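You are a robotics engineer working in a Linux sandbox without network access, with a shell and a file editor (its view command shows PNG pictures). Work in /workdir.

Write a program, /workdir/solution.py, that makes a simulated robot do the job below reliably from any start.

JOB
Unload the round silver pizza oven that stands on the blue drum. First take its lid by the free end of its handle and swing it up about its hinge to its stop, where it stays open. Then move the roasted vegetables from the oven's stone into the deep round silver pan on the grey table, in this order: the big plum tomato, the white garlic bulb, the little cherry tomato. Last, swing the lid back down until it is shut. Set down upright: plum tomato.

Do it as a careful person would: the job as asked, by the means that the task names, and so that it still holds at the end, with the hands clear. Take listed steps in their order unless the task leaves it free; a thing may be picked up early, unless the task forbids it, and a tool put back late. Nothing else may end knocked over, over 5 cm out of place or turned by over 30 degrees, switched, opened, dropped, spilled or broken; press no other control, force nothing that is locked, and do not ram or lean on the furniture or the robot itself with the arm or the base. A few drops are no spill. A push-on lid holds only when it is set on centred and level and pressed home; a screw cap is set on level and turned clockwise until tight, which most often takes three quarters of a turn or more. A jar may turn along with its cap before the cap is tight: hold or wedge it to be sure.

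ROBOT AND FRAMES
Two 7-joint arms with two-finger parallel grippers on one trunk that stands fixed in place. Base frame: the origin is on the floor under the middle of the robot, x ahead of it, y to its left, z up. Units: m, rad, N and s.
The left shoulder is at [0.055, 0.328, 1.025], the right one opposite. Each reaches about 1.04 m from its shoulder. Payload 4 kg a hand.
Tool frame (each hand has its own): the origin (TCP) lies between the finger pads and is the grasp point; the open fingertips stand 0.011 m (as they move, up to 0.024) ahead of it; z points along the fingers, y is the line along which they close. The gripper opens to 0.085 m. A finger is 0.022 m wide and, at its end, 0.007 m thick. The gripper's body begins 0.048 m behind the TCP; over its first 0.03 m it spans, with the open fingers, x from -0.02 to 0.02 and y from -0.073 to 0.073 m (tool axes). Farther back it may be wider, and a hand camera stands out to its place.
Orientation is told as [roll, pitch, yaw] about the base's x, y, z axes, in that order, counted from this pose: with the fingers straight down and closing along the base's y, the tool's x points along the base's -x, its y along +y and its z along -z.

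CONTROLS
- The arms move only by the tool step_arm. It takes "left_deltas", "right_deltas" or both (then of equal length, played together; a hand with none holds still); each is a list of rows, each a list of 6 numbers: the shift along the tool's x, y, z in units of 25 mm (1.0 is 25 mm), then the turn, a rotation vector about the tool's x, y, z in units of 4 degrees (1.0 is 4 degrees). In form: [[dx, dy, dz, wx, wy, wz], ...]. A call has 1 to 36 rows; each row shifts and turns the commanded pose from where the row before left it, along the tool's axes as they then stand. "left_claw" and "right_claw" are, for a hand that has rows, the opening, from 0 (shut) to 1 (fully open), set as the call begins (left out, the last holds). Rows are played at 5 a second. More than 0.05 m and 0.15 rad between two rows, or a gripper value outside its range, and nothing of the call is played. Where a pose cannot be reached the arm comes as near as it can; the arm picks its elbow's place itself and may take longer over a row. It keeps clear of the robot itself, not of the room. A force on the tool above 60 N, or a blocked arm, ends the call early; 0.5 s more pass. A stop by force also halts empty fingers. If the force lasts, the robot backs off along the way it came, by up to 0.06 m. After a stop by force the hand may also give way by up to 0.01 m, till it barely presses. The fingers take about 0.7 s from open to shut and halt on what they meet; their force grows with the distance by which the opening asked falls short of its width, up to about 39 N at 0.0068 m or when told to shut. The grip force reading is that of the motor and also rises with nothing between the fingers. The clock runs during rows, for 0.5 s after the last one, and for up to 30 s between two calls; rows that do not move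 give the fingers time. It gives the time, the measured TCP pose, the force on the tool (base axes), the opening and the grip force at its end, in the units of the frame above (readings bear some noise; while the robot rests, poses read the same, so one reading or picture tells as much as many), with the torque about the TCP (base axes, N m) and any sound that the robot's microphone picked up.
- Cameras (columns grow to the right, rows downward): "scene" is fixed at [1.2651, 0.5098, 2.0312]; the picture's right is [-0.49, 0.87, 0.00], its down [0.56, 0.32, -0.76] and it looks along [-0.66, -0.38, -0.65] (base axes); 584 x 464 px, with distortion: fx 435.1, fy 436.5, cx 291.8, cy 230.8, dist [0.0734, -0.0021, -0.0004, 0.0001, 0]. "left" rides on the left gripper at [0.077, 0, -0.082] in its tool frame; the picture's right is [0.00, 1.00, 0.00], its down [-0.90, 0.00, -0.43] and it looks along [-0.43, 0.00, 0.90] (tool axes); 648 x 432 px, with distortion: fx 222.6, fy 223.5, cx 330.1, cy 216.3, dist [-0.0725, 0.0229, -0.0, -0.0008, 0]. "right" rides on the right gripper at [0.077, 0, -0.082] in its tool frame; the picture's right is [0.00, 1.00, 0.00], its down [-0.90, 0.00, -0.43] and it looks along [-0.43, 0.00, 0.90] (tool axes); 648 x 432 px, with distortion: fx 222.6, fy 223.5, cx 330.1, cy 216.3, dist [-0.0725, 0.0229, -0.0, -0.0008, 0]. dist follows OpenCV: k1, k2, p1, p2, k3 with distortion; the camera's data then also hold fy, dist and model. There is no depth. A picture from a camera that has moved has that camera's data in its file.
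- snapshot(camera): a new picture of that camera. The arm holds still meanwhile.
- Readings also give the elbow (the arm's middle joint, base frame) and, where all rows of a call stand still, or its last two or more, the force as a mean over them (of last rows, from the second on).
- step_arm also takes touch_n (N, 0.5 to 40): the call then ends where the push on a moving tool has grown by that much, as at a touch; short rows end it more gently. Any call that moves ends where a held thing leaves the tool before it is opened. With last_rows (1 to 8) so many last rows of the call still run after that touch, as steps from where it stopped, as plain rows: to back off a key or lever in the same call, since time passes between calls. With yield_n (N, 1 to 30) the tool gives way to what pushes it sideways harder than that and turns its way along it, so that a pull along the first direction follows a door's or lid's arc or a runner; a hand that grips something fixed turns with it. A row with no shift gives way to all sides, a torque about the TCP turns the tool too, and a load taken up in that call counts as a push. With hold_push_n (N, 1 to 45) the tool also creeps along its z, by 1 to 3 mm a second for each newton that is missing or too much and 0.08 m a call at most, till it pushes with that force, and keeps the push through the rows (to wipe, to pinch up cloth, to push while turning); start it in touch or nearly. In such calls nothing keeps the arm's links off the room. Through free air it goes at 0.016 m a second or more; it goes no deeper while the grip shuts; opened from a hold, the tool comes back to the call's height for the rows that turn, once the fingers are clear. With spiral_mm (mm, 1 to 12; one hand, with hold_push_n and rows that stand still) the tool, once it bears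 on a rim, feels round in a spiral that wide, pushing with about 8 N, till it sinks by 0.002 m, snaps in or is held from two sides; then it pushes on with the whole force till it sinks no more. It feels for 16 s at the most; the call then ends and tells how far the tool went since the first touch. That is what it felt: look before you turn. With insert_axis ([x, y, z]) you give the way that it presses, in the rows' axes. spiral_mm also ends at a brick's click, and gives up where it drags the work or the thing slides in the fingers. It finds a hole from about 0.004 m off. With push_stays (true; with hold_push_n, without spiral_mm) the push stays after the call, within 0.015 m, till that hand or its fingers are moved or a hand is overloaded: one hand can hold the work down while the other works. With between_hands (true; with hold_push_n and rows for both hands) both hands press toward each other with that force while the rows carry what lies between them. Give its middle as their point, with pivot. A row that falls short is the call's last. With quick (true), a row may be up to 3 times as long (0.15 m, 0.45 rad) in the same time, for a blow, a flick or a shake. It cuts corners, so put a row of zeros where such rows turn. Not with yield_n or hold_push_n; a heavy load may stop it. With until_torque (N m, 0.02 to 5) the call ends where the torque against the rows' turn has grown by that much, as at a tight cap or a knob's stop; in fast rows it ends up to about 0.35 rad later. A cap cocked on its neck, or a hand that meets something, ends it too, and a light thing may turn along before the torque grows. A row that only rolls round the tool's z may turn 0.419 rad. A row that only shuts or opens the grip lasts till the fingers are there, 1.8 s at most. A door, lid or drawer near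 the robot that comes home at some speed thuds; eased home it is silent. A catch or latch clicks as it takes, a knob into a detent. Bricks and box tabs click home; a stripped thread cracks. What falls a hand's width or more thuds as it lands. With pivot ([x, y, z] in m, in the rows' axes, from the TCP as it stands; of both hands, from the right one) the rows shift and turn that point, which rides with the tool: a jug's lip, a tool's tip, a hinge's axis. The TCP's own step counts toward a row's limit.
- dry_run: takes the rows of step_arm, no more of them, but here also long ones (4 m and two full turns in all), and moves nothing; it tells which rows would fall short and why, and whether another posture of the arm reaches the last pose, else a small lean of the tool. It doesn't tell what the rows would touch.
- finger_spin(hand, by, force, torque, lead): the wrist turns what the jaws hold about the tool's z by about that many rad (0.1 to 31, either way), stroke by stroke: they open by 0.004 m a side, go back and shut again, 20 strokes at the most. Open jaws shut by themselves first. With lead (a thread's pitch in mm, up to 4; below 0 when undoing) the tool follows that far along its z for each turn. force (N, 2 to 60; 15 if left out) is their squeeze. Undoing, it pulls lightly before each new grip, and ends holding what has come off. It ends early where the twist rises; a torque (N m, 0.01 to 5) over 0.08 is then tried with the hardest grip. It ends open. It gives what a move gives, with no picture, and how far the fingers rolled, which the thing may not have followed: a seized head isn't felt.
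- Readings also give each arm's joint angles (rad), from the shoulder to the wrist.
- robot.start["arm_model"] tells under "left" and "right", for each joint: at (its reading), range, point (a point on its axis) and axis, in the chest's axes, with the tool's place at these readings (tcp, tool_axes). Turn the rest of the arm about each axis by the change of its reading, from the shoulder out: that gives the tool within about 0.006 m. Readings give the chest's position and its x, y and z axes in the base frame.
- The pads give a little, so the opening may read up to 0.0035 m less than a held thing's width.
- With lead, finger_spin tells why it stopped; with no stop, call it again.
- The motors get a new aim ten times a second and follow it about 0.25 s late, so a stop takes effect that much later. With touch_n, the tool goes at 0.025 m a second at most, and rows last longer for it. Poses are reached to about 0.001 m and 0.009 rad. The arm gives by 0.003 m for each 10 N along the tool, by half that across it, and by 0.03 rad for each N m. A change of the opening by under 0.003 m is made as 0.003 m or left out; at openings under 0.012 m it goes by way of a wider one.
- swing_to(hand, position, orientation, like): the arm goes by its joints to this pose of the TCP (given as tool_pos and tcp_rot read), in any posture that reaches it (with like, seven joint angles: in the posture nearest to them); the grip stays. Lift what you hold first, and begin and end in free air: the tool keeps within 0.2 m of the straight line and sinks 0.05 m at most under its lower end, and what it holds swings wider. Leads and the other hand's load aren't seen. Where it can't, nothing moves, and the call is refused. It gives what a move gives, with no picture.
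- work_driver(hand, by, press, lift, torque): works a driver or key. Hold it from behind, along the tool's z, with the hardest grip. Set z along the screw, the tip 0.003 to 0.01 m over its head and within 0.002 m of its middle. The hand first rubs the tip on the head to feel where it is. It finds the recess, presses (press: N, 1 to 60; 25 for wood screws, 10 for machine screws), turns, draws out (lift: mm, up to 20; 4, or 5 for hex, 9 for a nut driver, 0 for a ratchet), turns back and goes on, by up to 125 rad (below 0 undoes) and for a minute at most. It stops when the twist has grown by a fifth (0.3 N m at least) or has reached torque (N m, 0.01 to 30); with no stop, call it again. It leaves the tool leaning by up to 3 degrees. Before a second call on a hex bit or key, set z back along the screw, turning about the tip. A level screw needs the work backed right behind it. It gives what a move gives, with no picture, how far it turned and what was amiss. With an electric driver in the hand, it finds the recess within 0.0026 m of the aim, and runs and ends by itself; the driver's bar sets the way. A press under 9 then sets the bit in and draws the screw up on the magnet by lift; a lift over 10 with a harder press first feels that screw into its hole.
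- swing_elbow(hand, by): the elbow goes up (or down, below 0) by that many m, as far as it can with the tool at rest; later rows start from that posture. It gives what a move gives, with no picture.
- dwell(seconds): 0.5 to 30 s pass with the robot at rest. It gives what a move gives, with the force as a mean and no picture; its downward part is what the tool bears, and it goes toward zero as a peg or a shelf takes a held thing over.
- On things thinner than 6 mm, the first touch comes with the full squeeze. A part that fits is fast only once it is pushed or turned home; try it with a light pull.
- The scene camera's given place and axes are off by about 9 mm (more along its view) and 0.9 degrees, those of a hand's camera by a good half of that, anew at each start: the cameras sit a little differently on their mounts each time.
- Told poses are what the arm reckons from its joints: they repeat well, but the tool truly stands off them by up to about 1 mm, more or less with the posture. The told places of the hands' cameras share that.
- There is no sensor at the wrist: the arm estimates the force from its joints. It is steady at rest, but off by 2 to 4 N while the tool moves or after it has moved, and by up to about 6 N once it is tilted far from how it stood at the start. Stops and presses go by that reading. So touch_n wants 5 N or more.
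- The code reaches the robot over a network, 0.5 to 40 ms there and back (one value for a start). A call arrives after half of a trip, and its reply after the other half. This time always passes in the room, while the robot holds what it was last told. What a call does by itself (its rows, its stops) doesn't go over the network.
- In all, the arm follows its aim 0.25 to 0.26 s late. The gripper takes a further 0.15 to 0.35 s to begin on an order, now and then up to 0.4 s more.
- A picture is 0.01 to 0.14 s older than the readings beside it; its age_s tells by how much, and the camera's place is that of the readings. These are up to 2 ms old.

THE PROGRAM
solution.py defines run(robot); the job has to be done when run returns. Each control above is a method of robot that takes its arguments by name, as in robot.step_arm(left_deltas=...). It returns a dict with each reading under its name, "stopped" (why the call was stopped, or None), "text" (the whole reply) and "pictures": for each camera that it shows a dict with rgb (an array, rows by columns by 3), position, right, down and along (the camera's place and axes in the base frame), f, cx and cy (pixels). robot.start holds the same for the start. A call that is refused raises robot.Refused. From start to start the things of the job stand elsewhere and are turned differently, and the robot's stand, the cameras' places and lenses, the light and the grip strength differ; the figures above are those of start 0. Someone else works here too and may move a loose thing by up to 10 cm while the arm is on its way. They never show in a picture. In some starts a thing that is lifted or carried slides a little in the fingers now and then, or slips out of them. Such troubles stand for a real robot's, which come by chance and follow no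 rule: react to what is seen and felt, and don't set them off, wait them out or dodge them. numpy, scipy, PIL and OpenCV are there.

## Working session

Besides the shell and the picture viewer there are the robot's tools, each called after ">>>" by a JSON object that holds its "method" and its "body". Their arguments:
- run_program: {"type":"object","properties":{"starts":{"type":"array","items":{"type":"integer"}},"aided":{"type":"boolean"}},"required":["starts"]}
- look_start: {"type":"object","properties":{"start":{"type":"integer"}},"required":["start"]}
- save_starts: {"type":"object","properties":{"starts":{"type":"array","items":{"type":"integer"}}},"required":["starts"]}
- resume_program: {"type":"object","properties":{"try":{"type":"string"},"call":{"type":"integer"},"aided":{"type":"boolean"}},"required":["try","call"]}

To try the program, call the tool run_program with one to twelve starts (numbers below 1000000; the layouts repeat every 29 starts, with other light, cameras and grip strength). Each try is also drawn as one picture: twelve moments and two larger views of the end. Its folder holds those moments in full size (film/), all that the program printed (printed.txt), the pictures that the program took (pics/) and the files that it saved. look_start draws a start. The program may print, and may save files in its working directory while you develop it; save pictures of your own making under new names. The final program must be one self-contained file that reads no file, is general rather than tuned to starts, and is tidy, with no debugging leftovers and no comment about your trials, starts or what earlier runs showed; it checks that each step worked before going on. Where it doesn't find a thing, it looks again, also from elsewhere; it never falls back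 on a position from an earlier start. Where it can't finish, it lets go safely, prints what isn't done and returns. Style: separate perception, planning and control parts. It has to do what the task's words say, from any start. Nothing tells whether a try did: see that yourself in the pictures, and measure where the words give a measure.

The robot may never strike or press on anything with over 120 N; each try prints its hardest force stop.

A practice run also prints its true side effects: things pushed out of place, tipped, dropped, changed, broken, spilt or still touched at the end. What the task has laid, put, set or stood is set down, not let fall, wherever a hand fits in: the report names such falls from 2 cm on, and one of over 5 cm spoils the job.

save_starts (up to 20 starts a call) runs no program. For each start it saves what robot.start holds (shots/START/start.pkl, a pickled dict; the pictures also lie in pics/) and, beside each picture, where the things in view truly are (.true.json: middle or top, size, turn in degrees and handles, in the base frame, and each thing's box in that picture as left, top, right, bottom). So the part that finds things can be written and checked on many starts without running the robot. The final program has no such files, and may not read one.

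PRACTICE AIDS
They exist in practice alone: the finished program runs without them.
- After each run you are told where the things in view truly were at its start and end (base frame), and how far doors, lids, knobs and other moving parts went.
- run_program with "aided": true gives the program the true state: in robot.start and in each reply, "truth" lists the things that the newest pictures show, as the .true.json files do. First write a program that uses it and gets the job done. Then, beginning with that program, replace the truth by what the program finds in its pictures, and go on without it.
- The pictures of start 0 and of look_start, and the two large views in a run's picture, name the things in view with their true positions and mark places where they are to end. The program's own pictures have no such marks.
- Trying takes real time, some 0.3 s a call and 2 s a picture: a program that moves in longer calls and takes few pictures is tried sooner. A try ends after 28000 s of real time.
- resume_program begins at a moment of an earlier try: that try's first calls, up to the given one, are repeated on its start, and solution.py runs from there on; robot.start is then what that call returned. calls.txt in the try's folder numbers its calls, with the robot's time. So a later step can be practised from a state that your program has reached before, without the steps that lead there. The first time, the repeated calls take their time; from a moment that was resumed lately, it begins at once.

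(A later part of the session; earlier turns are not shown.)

```bash
cd /workdir; grep -v "swing .* dev 0.0" runs/020_start2/log.txt | grep -v "step_arm" | cut -c1-230
```

```text
1 snap scene ['open_oven', 'attempt', 'run']
PLAN [-1.864  0.148 -2.248  1.247 -0.038  1.462 -2.622] to have a look left 0.58 1.0 z [ 0.411 -0.317 -0.855] 0.5s
3 snap left ['locate_oven', 'open_oven', 'attempt']
    find_shut_oven [-1.2  1.9 -0. ] [0.82 0.9 ] guess [-31.1  15.2  -1. ] 1.2s
TROUBLE refused 12 swing_to [ 0.012 -0.096 -0.97   1.99   1.503  1.602 -1.372] [ 0.343  0.387 -1.208  2.083  2.345  1.537 -0.831] the robot refused swing_to: it found no way there; nothing moved
PLAN [ 0.536  0.747 -0.944  1.996  2.167  1.431 -0.393] to swing the lid right 1.51 0.99 z [ 0.911  0.318 -0.263] 6.4s
17 snap right ['swing_lid', 'open_oven', 'attempt']
    find_handle_shift [ 0.1 -1.7 -0.7] [0.95] 0.1s
42 snap right ['open_oven', 'attempt', 'run']
    find_lid_angle 58.0 [1.17] true 57.8 1.0s
PLAN [-0.485  0.367 -1.716  1.544  0.771  0.804 -0.027] to have a look right 0.03 1.0 z [ 0.528  0.595 -0.606] 0.5s
45 snap right ['locate_pan', 'deliver', 'attempt']
    find_pan [2.8 0.8] [0.59 0.34 1.  ] true [0.651, 0.263, 0.92] 0.6s
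PLAN [-0.902  0.416 -1.701  1.446  0.741  1.195 -0.119] to have a look right 0.03 1.0 z [ 0.574  0.123 -0.81 ] 0.6s
47 snap right ['locate', 'deliver', 'attempt']
    find_pan None [0.75 0.38 0.16] true [0.651, 0.263, 0.92] 0.2s
    find_vegetables plum 0.94 [-0.7  0.7 -0. ] lean 1/0 | cher 0.83 [-1.6  0.8 -0.5] | garl 1.41 [ 0.7  2.9 -0.5] true [[0.758, -0.246, 1.068], [0.635, -0.274, 1.07], [0.649, -0.096, 1.058]] 0.8s
    find_vegetables  0.0s
PLAN [-0.229  0.737 -1.24   1.042  1.186  1.448 -1.005] to the plum tomato right 0.54 1.0 z [ 0.521 -0.144 -0.841] 3.7s
52 snap right ['deliver', 'attempt', 'run']
    find_pan None [-0.    0.73  0.08] true [0.651, 0.263, 0.92] 0.2s
    find_vegetables plum 1.00 [-1.7 -0.1 -0. ] lean 1/0 | cher 0.01 | garl 0.72 [ 4.6 12.2 -0.5] true [[0.758, -0.246, 1.068], [0.635, -0.274, 1.07], [0.649, -0.096, 1.058]] 0.5s
    find_vegetables  0.0s
55 snap right ['deliver', 'attempt', 'run']
    find_pan None [0. 0. 0.] true [0.651, 0.263, 0.92] 0.2s
    find_vegetables plum 1.00 [-2.7  0.7 -0. ] lean 3/0 | cher 0.02 | garl 0.44 true [[0.758, -0.246, 1.068], [0.635, -0.274, 1.07], [0.649, -0.096, 1.058]] 0.4s
    find_vegetables  0.0s
60 snap right ['set_down', 'deliver', 'attempt']
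    find_held plum [-1.3  0.1  2.5] slid [ 2.4  1.9 -0.7] [0.9] lean 2/5 0.1s
    find_pan [-1.2  0.1] [0.78 0.44 0.74] true [0.651, 0.263, 0.92] 0.2s
    find_vegetables cher 0.00 | garl 0.32 true [[0.566, 0.234, 1.14], [0.635, -0.274, 1.07], [0.649, -0.096, 1.058]] 0.5s
    find_vegetables  0.0s
62 snap right ['set_down', 'deliver', 'attempt']
    find_held plum [-0.7 -0.3  1.8] slid [ 1.9  2.4 -1. ] [1.0] lean 2/7 0.1s
    find_pan [-5.9 -1.9] [0.64 0.38 0.49] true [0.651, 0.263, 0.92] 0.2s
    find_vegetables cher 0.00 | garl 0.35 true [[0.572, 0.235, 0.957], [0.635, -0.274, 1.07], [0.649, -0.096, 1.058]] 0.3s
    find_vegetables  0.0s
66 snap right ['deliver', 'attempt', 'run']
    find_pan [-4.5 -2.6] [0.69 0.53 0.77] true [0.651, 0.263, 0.92] 0.2s
    find_vegetables plum 1.00 [-0.9  0.2  0. ] lean 2/0 | cher 0.00 | garl 0.60 [ -99.4  430.3 -135.5] true [[0.572, 0.235, 0.933], [0.635, -0.274, 1.07], [0.649, -0.096, 1.058]] 0.5s
    find_vegetables  0.0s
Trying the garlic bulb again: no arm finds a way to the garlic bulb
PLAN [ 0.373  0.671 -1.269  1.23   1.076  1.435 -0.946] to have a look right 0.02 1.0 z [ 0.434  0.183 -0.882] 0.6s
69 snap right ['locate', 'deliver', 'attempt']
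    find_pan [-4.5 -2.6] [0.58 0.52 0.74] true [0.651, 0.263, 0.92] 0.2s
    find_vegetables plum 0.96 [-0.4  1.7  0. ] lean 3/0 | cher 0.20 | garl 0.47 true [[0.572, 0.235, 0.933], [0.635, -0.274, 1.07], [0.649, -0.096, 1.058]] 0.6s
    find_vegetables  0.0s
PLAN [-0.031  0.496 -1.194  1.193  1.084  1.641 -0.87 ] to have a look right 0.03 1.0 z [ 0.53  -0.241 -0.813] 0.6s
71 snap right ['locate', 'deliver', 'attempt']
    find_pan None [0.77 0.44 0.16] true [0.651, 0.263, 0.92] 0.2s
    find_vegetables plum 0.28 | cher 0.93 [-1.   0.3 -0.5] | garl 1.35 [-1.3  3.8 -0.5] true [[0.572, 0.235, 0.933], [0.635, -0.274, 1.07], [0.649, -0.096, 1.058]] 0.7s
    find_vegetables  0.0s
PLAN [-1.326  0.436 -1.763  1.929  0.939  0.589 -0.679] to the garlic bulb right 0.76 0.91 z [ 0.723  0.148 -0.675] 3.9s
74 snap right ['deliver', 'attempt', 'run']
    find_pan None [ 0.57 -0.03  0.13] true [0.651, 0.263, 0.92] 0.2s
    find_vegetables plum 0.29 | cher 0.70 [-3.7 -2.9 -0.5] | garl 1.38 [-0.3  2.9 -0.5] true [[0.572, 0.235, 0.933], [0.635, -0.274, 1.07], [0.649, -0.096, 1.058]] 0.7s
    find_vegetables  0.0s
77 snap right ['deliver', 'attempt', 'run']
    find_pan None [0. 0. 0.] true [0.651, 0.263, 0.92] 0.2s
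    find_vegetables plum 0.32 | cher 0.70 [-2.1 -3.4 -0.5] | garl 1.33 [-0.3  1.9 -0.5] true [[0.572, 0.235, 0.933], [0.635, -0.274, 1.07], [0.649, -0.096, 1.058]] 0.4s
    find_vegetables  0.0s
82 snap right ['set_down', 'deliver', 'attempt']
    find_held garl [4.  1.1 1. ] slid [-0.8  0.2  0.4] [0.38] 0.1s
    find_pan None [0.75 0.39 0.31] true [0.651, 0.263, 0.92] 0.2s
    find_vegetables plum 0.00 | cher 0.00 true [[0.572, 0.235, 0.933], [0.718, 0.204, 1.139], [0.649, -0.096, 1.058]] 0.2s
    find_vegetables  0.0s
84 snap right ['set_down', 'deliver', 'attempt']
    find_held garl [-1.1 -1.2  0.5] slid [-0.3  0.7  0.6] [0.45] 0.1s
    find_pan [-0.5  5.4] [0.53 0.53 0.41] true [0.651, 0.263, 0.92] 0.2s
    find_vegetables plum 0.00 | cher 0.00 true [[0.572, 0.235, 0.933], [0.707, 0.193, 0.96], [0.649, -0.096, 1.058]] 0.2s
    find_vegetables  0.0s
88 snap right ['deliver', 'attempt', 'run']
    find_pan [-0.5 -1.2] [0.68 0.38 0.58] true [0.651, 0.263, 0.92] 0.2s
    find_vegetables plum 0.07 | cher 0.27 | garl 0.66 [-8.9 -1.5 -0.5] true [[0.572, 0.235, 0.933], [0.708, 0.193, 0.935], [0.649, -0.096, 1.058]] 0.3s
    find_vegetables  0.0s
95 swing left dev 0.134 t 211.1  from [-2.496  0.113 -2.244  1.169 -1.751 -0.278 -0.405] like [-2.408 -0.267 -2.289  1.024 -1.268  0.539  0.141] got [-2.337 -0.291 -2.155  1.025 -1.353  0.576  0.164] elbow 0.012
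PLAN [-2.32  -0.646 -2.334  0.878 -0.786  1.356  0.688] to the cherry tomato left 0.47 1.0 z [ 0.307 -0.39  -0.868] 6.2s
98 snap left ['deliver', 'attempt', 'run']
    find_pan None [0.81 0.52 0.22] true [0.651, 0.263, 0.92] 0.2s
    find_vegetables plum 0.27 | cher 0.97 [ 0.6  1.3 -0.5] | garl 0.45 true [[0.572, 0.235, 0.933], [0.708, 0.193, 0.935], [0.649, -0.096, 1.058]] 0.7s
    find_vegetables  0.0s
101 snap left ['deliver', 'attempt', 'run']
    find_pan None [0.   0.96 0.01] true [0.651, 0.263, 0.92] 0.2s
    find_vegetables plum 0.27 | cher 0.94 [ 0.6  0.8 -0.5] | garl 0.46 true [[0.572, 0.235, 0.933], [0.708, 0.193, 0.935], [0.649, -0.096, 1.058]] 0.4s
    find_vegetables  0.0s
106 snap left ['set_down', 'deliver', 'attempt']
    find_held cher [-0.   0.6  0.1] slid [ 0.   0.9 -0.8] [0.91] 0.1s
    find_pan [-1.8  0.1] [0.79 0.33 0.63] true [0.651, 0.263, 0.92] 0.2s
    find_vegetables plum 0.00 | garl 1.13 [ 0.7  3.8 -0.5] true [[0.572, 0.235, 0.933], [0.708, 0.193, 0.935], [0.68, 0.282, 1.128]] 0.4s
    find_vegetables  0.0s
108 snap left ['set_down', 'deliver', 'attempt']
    find_held cher [-0.1  0.1 -0.9] slid [-0.5  0.9 -0.5] [0.94] 0.0s
    find_pan [2.2 1.5] [0.74 0.2  0.56] true [0.651, 0.263, 0.92] 0.2s
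    find_vegetables plum 0.00 | garl 1.06 [ 1.7  0.7 -0.5] true [[0.572, 0.235, 0.933], [0.708, 0.193, 0.935], [0.68, 0.284, 0.948]] 0.2s
    find_vegetables  0.0s
113 snap left ['deliver', 'attempt', 'run']
    find_pan [ 0.2 -0.5] [0.81 0.27 0.64] true [0.651, 0.263, 0.92] 0.2s
    find_vegetables plum 0.28 | cher 0.96 [ 0.7  1.1 -0.5] | garl 1.07 [ 3.1  1.7 -0.5] true [[0.572, 0.235, 0.933], [0.708, 0.193, 0.935], [0.68, 0.285, 0.923]] 0.4s
    find_vegetables  0.0s
PLAN [-2.463 -0.364 -1.933  1.536 -0.795  1.239  0.881] to have a look left 0.03 1.0 z [ 0.423 -0.229 -0.876] 0.6s
116 snap left ['check_pan', 'attempt', 'run']
    find_pan [-1.8 -2.5] [0.78 0.37 0.92] true [0.651, 0.263, 0.92] 0.2s
    find_vegetables plum 0.99 [ 0.3 -0.4  0. ] lean 1/0 | cher 0.92 [ 0.3  1.2 -0.5] | garl 1.09 [ 2.1  2.6 -0.5] true [[0.572, 0.235, 0.933], [0.708, 0.193, 0.935], [0.68, 0.285, 0.923]] 0.5s
    find_vegetables  0.0s
117 swing left dev 0.129 t 254.4  from [-2.48  -0.349 -1.969  1.539 -0.777  1.222  0.867] like [-2.466  0.209 -2.334  1.509 -1.327  1.289  0.637] got [-2.337  0.237 -2.271  1.504 -1.272  1.232  0.616] elbow 0.018
PLAN [-0.311  0.245 -1.17   0.955  0.862  0.672  0.273] to swing the lid right 1.0 0.81 z [ 0.934  0.35  -0.071] 6.8s
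124 snap right ['swing_lid', 'attempt', 'run']
    find_handle_shift [-0.8 -0.1 -1.8] [0.89] 0.1s
150 snap right ['attempt', 'run', 'run']
    find_lid_angle 0.0 [1.11] true -0.0 1.1s
Done: the vegetables are in the pan and the lid is shut.
```

```bash
cd /workdir; awk '/to the cherry/{p=1} /check_pan/{p=0} p' runs/020_start5/log.txt | grep -v "swing .* dev 0.0\|find_pan\|find_vegetables  " | cut -c1-200
```

```text
PLAN [ 0.079  0.316  0.115  1.413 -0.22   0.741  0.287] to the cherry tomato right 0.9 0.7 z [ 0.63   0.101 -0.77 ] 6.7s
95 snap right ['deliver', 'attempt', 'run']
    find_vegetables plum 0.28 | cher 0.92 [-1.  -1.6 -0.5] | garl 0.46 true [[0.639, 0.195, 0.933], [0.711, 0.27, 0.935], [0.759, -0.287, 1.058]] 0.6s
96 step_arm right 3  p [ 0.724 -0.294  1.106] lag [-0.5 -0.1  0. ] F [-0.9 -1.  -0.3] gap 0.06 0.1 lift 18.0 t 197.6   
97 step_arm right 9  p [ 0.752 -0.289  1.071] lag [-0.4 -0.1  0.1] F [ 0.3 -0.3 -0.1] gap 0.06 0.0 lift 15.0 t 199.9   
98 snap right ['deliver', 'attempt', 'run']
    find_vegetables plum 0.27 | cher 0.97 [-0.5 -1.6 -0.5] | garl 0.40 true [[0.639, 0.195, 0.933], [0.711, 0.27, 0.935], [0.759, -0.287, 1.058]] 0.4s
99 step_arm right 3 0.3117647058823529 p [ 0.752 -0.29   1.071] lag [-0.2 -0.   0.3] F [ 0.3 -0.4 -0.2] gap 0.0269 0.1 lift 15.0 t 203.0 stopped in row 3 (right hand): the held thing left the tool; th
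Trying the cherry tomato again: it is not between the fingers
100 step_arm right 3 0.7282352941176471 p [ 0.752 -0.29   1.071] lag [-0.2 -0.   0.3] F [ 0.2 -0.3 -0.1] gap 0.0617 0.0 lift 15.0 t 204.8   
101 step_arm right 6  p [ 0.698 -0.299  1.136] lag [0.5 0.7 0.6] F [-1.  -0.7 -0.7] gap 0.0617 0.0 lift 20.9 t 206.5   
103 step_arm right 3 1.0 p [ 0.632 -0.306  1.193] lag [ 66.6   7.4 -55.9] F [-0.6 -0.6 -1.3] gap 0.0852 0.1 lift 30.8 t 210.1   
PLAN [ 0.099  0.098  0.131  1.573 -0.195  0.704  0.266] to have a look right 0.02 1.0 z [ 0.699  0.094 -0.709] 0.6s
104 snap right ['locate', 'deliver', 'attempt']
    find_vegetables plum 0.70 [-0.2 -0.5  0. ] lean 6/0 | cher 0.82 [-1.5 -1.7 -0.5] | garl 0.68 [  0.3 -11.9  -0.5] true [[0.639, 0.195, 0.933], [0.711, 0.27, 0.935], [0.759, -0.288, 1.058]] 0.7s
106 step_arm right 3 0.7011764705882353 p [ 0.695 -0.3    1.133] lag [3.9 1.5 3.2] F [-0.8 -1.3 -1.5] gap 0.0593 0.0 lift 21.9 t 217.5   
PLAN [ 0.046  0.288  0.075  1.494 -0.234  0.638  0.31 ] to the cherry tomato right 1.06 0.5 z [ 0.667  0.105 -0.738] 3.8s
107 snap right ['deliver', 'attempt', 'run']
    find_vegetables plum 0.27 | cher 0.86 [-1.  -1.7 -0.5] | garl 0.49 true [[0.639, 0.195, 0.933], [0.711, 0.27, 0.935], [0.759, -0.288, 1.058]] 0.6s
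108 step_arm right 4  p [ 0.72  -0.295  1.105] lag [ 1.1 -0.4 -0.2] F [-0.2  0.5 -2.3] gap 0.0593 0.1 lift 18.9 t 219.7   
109 step_arm right 10  p [ 0.751 -0.291  1.071] lag [-0.1 -0.2 -0.1] F [-0.5 -1.2 -0.9] gap 0.0593 0.0 lift 15.6 t 222.2   
110 snap right ['deliver', 'attempt', 'run']
    find_vegetables plum 0.27 | cher 0.93 [ 0.1 -1.1 -0.5] | garl 0.50 true [[0.639, 0.195, 0.933], [0.711, 0.27, 0.935], [0.759, -0.288, 1.058]] 0.4s
111 step_arm right 3 0.3117647058823529 p [ 0.752 -0.291  1.071] lag [-0.9  0.2 -0.2] F [-0.6 -1.1 -0.5] gap 0.0269 0.4 lift 15.5 t 224.6   
Trying the cherry tomato again: it is not between the fingers
112 step_arm right 3 0.7282352941176471 p [ 0.752 -0.291  1.071] lag [-0.9  0.1 -0.2] F [-0.6 -1.2 -0.3] gap 0.0617 0.1 lift 15.5 t 226.1   
113 step_arm right 6  p [ 0.695 -0.3    1.134] lag [ 0.9  0.3 -0.2] F [ 0.1 -0.6 -1.5] gap 0.0617 0.0 lift 21.9 t 228.0   
115 step_arm right 3 1.0 p [ 0.622 -0.299  1.223] lag [ 73.4  -1.4 -89.2] F [-0.8 -0.8 -0.7] gap 0.0852 0.0 lift 31.8 t 232.1   
PLAN [ 0.09   0.088  0.043  1.467 -0.011  0.835 -0.149] to have a look right 0.03 1.0 z [ 0.682  0.037 -0.73 ] 0.6s
116 snap right ['locate', 'deliver', 'attempt']
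    find_vegetables plum 0.90 [ 0.2 -1.3  0. ] lean 5/0 | cher 0.81 [-2.  -1.8 -0.5] | garl 0.65 [  0.7 -11.9  -0.5] true [[0.639, 0.195, 0.933], [0.711, 0.27, 0.935], [0.76, -0.289, 1.058]] 0.8s
118 step_arm right 3 0.7011764705882353 p [ 0.699 -0.276  1.137] lag [ -3.8 -23.7  -2.8] F [-0.6 -0.2 -0.8] gap 0.0593 0.0 lift 22.2 t 240.4   
PLAN [ 0.445  0.36   0.34   1.364  0.192  0.799 -0.494] to the cherry tomato right 0.97 0.63 z [ 0.621 -0.152 -0.769] 3.8s
119 snap right ['deliver', 'attempt', 'run']
    find_vegetables plum 0.28 | cher 0.89 [-1.4 -1.2 -0.5] | garl 0.42 true [[0.639, 0.195, 0.933], [0.711, 0.27, 0.935], [0.76, -0.289, 1.058]] 0.5s
120 step_arm right 4  p [ 0.724 -0.282  1.105] lag [0.2 0.3 0.7] F [-0.3 -0.4 -0.7] gap 0.0593 0.0 lift 19.0 t 242.5   
121 step_arm right 9  p [ 0.753 -0.289  1.073] lag [-0.1 -0.2 -1.2] F [-1.3 -0.3 -1.7] gap 0.0593 0.0 lift 15.7 t 244.8   
122 snap right ['deliver', 'attempt', 'run']
    find_vegetables plum 0.27 | cher 0.92 [-0.4 -1.8 -0.5] | garl 0.37 true [[0.639, 0.195, 0.933], [0.711, 0.27, 0.935], [0.76, -0.289, 1.058]] 0.4s
123 step_arm right 3 0.3117647058823529 p [ 0.752 -0.289  1.073] lag [ 0.   0.  -1.4] F [-1.3  0.1 -1.6] gap 0.0271 1.2 lift 15.7 t 247.2   
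124 step_arm right 5  p [ 0.752 -0.289  1.141] lag [0.  0.1 0.2] F [ 0.8 -1.5 -2.4] gap 0.0271 1.7 lift 15.8 t 248.7   
125 step_arm right 20  p [0.591 0.275 1.14 ] lag [3.8 1.3 1.4] F [ 0.4  0.5 -1.8] gap 0.0271 1.1 lift 5.3 t 253.2   
126 snap right ['set_down', 'deliver', 'attempt']
    find_held cher [ 0.1 -1.7 -2.2] slid [-0.3  0.3 -1.1] [0.75] 0.1s
    find_vegetables plum 0.60 | garl 0.78 [ 2.9 -2.3 -0.5] true [[0.639, 0.195, 0.933], [0.711, 0.27, 0.935], [0.597, 0.278, 1.125]] 0.4s
127 step_arm right 10  p [0.597 0.279 0.961] lag [-1.2 -0.9  0.8] F [-0.9 -0.8 -1.4] gap 0.0271 2.1 lift 5.1 t 256.8   
128 snap right ['set_down', 'deliver', 'attempt']
    find_held cher [ 0.1 -1.  -4.8] slid [-0.6 -0.3 -0.7] [0.85] 0.1s
    find_vegetables plum 0.78 [ 2.4 -2.2  0. ] lean 9/0 | garl 0.81 [ 3.9 -2.5 -0.5] true [[0.639, 0.195, 0.933], [0.711, 0.27, 0.935], [0.603, 0.283, 0.946]] 0.2s
129 step_arm right 6  p [0.598 0.279 0.94 ] lag [-0.6  0.2 -0.7] F [-0.7 -0.5 -2.2] gap 0.0271 1.4 lift 5.0 t 259.1   
130 step_arm right 3 0.7011764705882353 p [0.598 0.279 0.94 ] lag [-0.7  0.2 -0.7] F [-0.5 -0.5 -2.1] gap 0.06 0.1 lift 5.0 t 260.8   
131 step_arm right 6  p [0.553 0.248 1.004] lag [ 1.1 -0.3  0.9] F [-0.1 -0.8 -1.4] gap 0.06 0.0 lift 9.0 t 262.6   
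132 snap right ['deliver', 'attempt', 'run']
    find_vegetables plum 0.95 [-1.3 -0.8  0. ] lean 3/0 | cher 0.85 [-1.3 -2.  -0.5] | garl 0.82 [-7.7 -4.3 -0.5] true [[0.639, 0.195, 0.933], [0.711, 0.27, 0.935], [0.604, 0.284, 0.923]] 0.5s
134 step_arm right 3 1.0 p [0.557 0.184 1.132] lag [  -3.6   64.1 -126.5] F [-0.9 -1.2 -2.3] gap 0.0847 0.1 lift 13.9 t 266.7   
PLAN [ 1.002  0.507  0.148  1.176  0.281  0.778 -0.6  ] to have a look right 0.01 1.0 z [ 0.598  0.328 -0.731] 0.6s
```

```bash
cd /workdir; ls dev runs; wc -l dev/p*.py dev/aid.py; cat dev/p1_model.py
```

```text
dev:
aid.py
aid_lid.py
aid_truth.py
ba.py
build.sh
cam.py
e1.py
e2.py
e3.py
e4.py
e5.py
efit.py
g0.py
kin.py
mont.py
p1_model.py
p2_percep.py
p3_plan.py
p4_ctrl.py
plan0.py
room.py
sol.py
t.py
t2.py
t3.py
t4.py
t5.py
t6.py
t7.py
t8.py
t9.py
tt.py
xlib.py

runs:
003_start0
004_start0
005_start0
007_start0
008_start0
009_start0
010_start0
011_start0
012_start0
013_start0
014_start0
015_start0
015_start1
015_start26
015_start3
015_start7
015_start9
016_start3
017_start3
018_start3
018_start32
018_start9
019_start32
019_start4
020_start2
020_start5
   171 dev/p1_model.py
   635 dev/p2_percep.py
   566 dev/p3_plan.py
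   512 dev/p4_ctrl.py
    68 dev/plan0.py
    67 dev/aid.py
  2019 total
"""Unload the pizza oven: open its lid, move three vegetables to the pan, shut the lid.

The file has four parts: the shapes of the things, perception, planning and control.
Lengths are in metres and angles in radians; poses are in the robot's base frame.
"""
import copy
from contextlib import suppress
from dataclasses import dataclass, field, replace
from functools import reduce

import cv2
import numpy as np
from scipy.optimize import least_squares
from scipy.spatial.transform import Rotation

# ======================================================================================
# Shapes of the things
# ======================================================================================

UP = np.array([0.0, 0.0, 1.0])

# The oven, in its own frame: origin on the floor under its axis, x to its front, z up.
HINGE = np.array([-0.269, 0.0, 1.073])
LID_STOP, LID_TOLERANCE = np.radians(58.0), np.radians(1.5)
LID_RADIUS, LID_FOOT = 0.252, 1.089
LID_SHOULDER_RADIUS, LID_SHOULDER_HEIGHT, LID_ROUNDING = 0.206, 1.173, 0.046
LID_TOP = LID_SHOULDER_HEIGHT + LID_ROUNDING
LID_RIM_RADIUS, LID_RIM_HEIGHT = 0.268, 1.075
LID_VENTS = np.array([[-0.112, -0.115, LID_TOP], [-0.150, -0.048, LID_TOP], [-0.167, 0.027, LID_TOP]])
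HANDLE_ROOT = np.array([0.2787, -0.136, 1.0405])
HANDLE_END = np.array([0.3604, -0.136, 1.020])
HANDLE_RADIUS = 0.0135
BODY_RADIUS = 0.226
LABEL_HEIGHT, LABEL_HALF_HEIGHT, LABEL_HALF_ANGLE = 0.935, 0.034, 0.312
STONE_RADIUS, STONE_HEIGHT = 0.205, 1.044
FLANGE_INNER, FLANGE_OUTER, FLANGE_HEIGHT = 0.221, 0.246, 1.068
DRUM_RADIUS, DRUM_HEIGHT = 0.30, 0.88

PAN_RADIUS, PAN_RIM_HEIGHT = 0.178, 0.936
PAN_FLOOR_RADIUS, PAN_FLOOR = 0.164, 0.909
TABLE_HEIGHT = 0.905

# The furniture round the oven as keep-out shapes, in a frame that has the oven's origin and
# runs along the walls. Boxes are (low corner, high corner), posts are (x, y, radius, top).
ROOM_TURN = np.radians(-127.0)
ROOM_BOXES = np.array([
    [[-0.17, 0.27, 0.0], [0.35, 1.10, TABLE_HEIGHT]],    # grey table
    [[-0.11, 0.67, 0.0], [0.19, 1.09, 1.24]],            # slicer
    [[0.35, -0.50, 0.0], [0.575, 1.60, 1.05]],           # counter
    [[0.36, 0.21, 0.0], [0.50, 0.95, 1.095]],            # flat things on the counter
    [[0.495, 0.585, 0.0], [0.565, 0.815, 1.117]],        # roll of bags
    [[0.36, 0.95, 0.0], [0.62, 1.60, 1.25]],             # tub and crate
    [[-3.0, -1.00, 0.0], [3.0, -0.43, 3.0]],             # wall
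    [[0.35, -0.50, 0.0], [0.55, -0.41, 3.0]],            # post in the wall
    [[-3.0, -0.50, 0.0], [-1.05, 0.35, 1.45]],           # bench along the wall
])
ROOM_POSTS = np.array([
    [0.468, -0.147, 0.095, 1.29], [0.435, 0.130, 0.05, 1.315],      # tub, stacked jars
    [0.515, 0.300, 0.05, 1.305], [0.510, 0.245, 0.025, 1.28],       # thermos and its handle
    [0.451, 0.386, 0.04, 1.16], [0.0, 0.0, DRUM_RADIUS, DRUM_HEIGHT],   # tin, drum
])
PAN_ZONE = np.array([[-0.30, 0.21, 0.0], [0.33, 0.73, PAN_RIM_HEIGHT]])     # wherever the pan may be

# The robot's own trunk, in the base frame.
TRUNK_BOXES = np.array([
    [[-0.12, -0.44, 0.0], [0.15, 0.44, 0.80]],           # plate under the arms
    [[-0.08, -0.04, 0.0], [0.0, 0.04, 1.50]],            # mast
    [[-0.11, -0.09, 1.46], [0.05, 0.09, 1.60]],          # head
    [[-2.00, -2.00, 0.0], [-0.40, 2.00, 3.00]],          # the unseen space behind it
])


@dataclass(frozen=True)
class Kind:
    """A kind of vegetable; its body is close to an ellipsoid that rests on its foot."""
    name: str
    red: bool
    radius: float
    half_height: float
    waist: float        # height of the widest part above the foot
    grip: float         # the opening to ask for: it holds, and does not bruise
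    upright: bool = False

    @property
    def opening(self):
        """The opening with which the fingers come to it."""
        return min(2 * self.radius + 0.03, 0.085)


PLUM = Kind("plum tomato", True, 0.0235, 0.024, 0.024, 0.041, upright=True)
GARLIC = Kind("garlic bulb", False, 0.0275, 0.019, 0.017, 0.046)
CHERRY = Kind("cherry tomato", True, 0.0148, 0.0135, 0.0135, 0.0265)
VEGETABLES = (PLUM, GARLIC, CHERRY)
GARLIC_SECTION = np.array([[0.026, 0.002], [0.022, 0.009], [0.017, 0.014], [0.011, 0.018]])    # from its middle


def unit(v):
    v = np.asarray(v, float)
    return v / np.maximum(np.linalg.norm(v, axis=-1, keepdims=True), 1e-12)


def turn(axis, angle):
    """Rotation matrix (or a stack of them) about an axis."""
    vector = unit(axis) * np.asarray(angle, float)[..., None]
    return Rotation.from_rotvec(vector.reshape(-1, 3)).as_matrix().reshape(vector.shape + (3,))


def frame(z, y):
    """Axes (as columns) with the given z and a y as near as may be to the given one."""
    z = unit(z)
    y = unit(y - z * np.sum(y * z, axis=-1, keepdims=True))
    return np.stack([np.cross(y, z), y, z], axis=-1)


def heading(angle):
    angle = np.asarray(angle, float)
    return np.stack([np.cos(angle), np.sin(angle), np.zeros_like(angle)], axis=-1)


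def level(point, height):
    """The point(s) moved to a height."""
    point = np.asarray(point, float)
    return np.concatenate([point[..., :2], np.full(point.shape[:-1] + (1,), height)], axis=-1)


def flat_distance(a, b):
    return np.linalg.norm(np.asarray(a)[..., :2] - np.asarray(b)[..., :2], axis=-1)


class Oven:
    """Where the oven stands and which way it faces."""

    def __init__(self, x, y, yaw):
        self.place = np.array([x, y, yaw], float)
        self.centre = np.array([x, y, 0.0])
        self.axes = turn(UP, yaw)
        self.front = self.axes[:, 0]
        self.hinge_axis = -self.axes[:, 1]
        self.hinge = self.point(HINGE)

    def point(self, local):
        return self.centre + np.asarray(local) @ self.axes.T

    def swung(self, points, angle):
        """Where points of the shut lid go when it is raised by the angle."""
        return self.hinge + (points - self.hinge) @ turn(self.hinge_axis, angle).T

    def lid_point(self, local, angle):
        return self.swung(self.point(local), angle)

    def lid_angle(self, point, local):
        """The lid's angle that brings its point `local` nearest to `point`."""
        now, shut = point - self.hinge, local - HINGE
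        return np.arctan2(now[2], now @ self.front) - np.arctan2(shut[2], shut[0])


@dataclass
class Vegetable:
    """A vegetable with the middle of its body and, where it was seen, the way its stem points."""
    kind: Kind
    centre: np.ndarray
    stem: np.ndarray = None

    def lean(self):
        return 0.0 if self.stem is None else np.arccos(np.clip(self.stem[2], -1.0, 1.0))

    def righting(self, most=np.radians(100.0)):
        """The turn towards upright, for a kind that has to stand so."""
        if not self.kind.upright or self.lean() < np.radians(12.0):
            return np.eye(3)
        return turn(np.cross(self.stem, UP), min(self.lean(), most))
```

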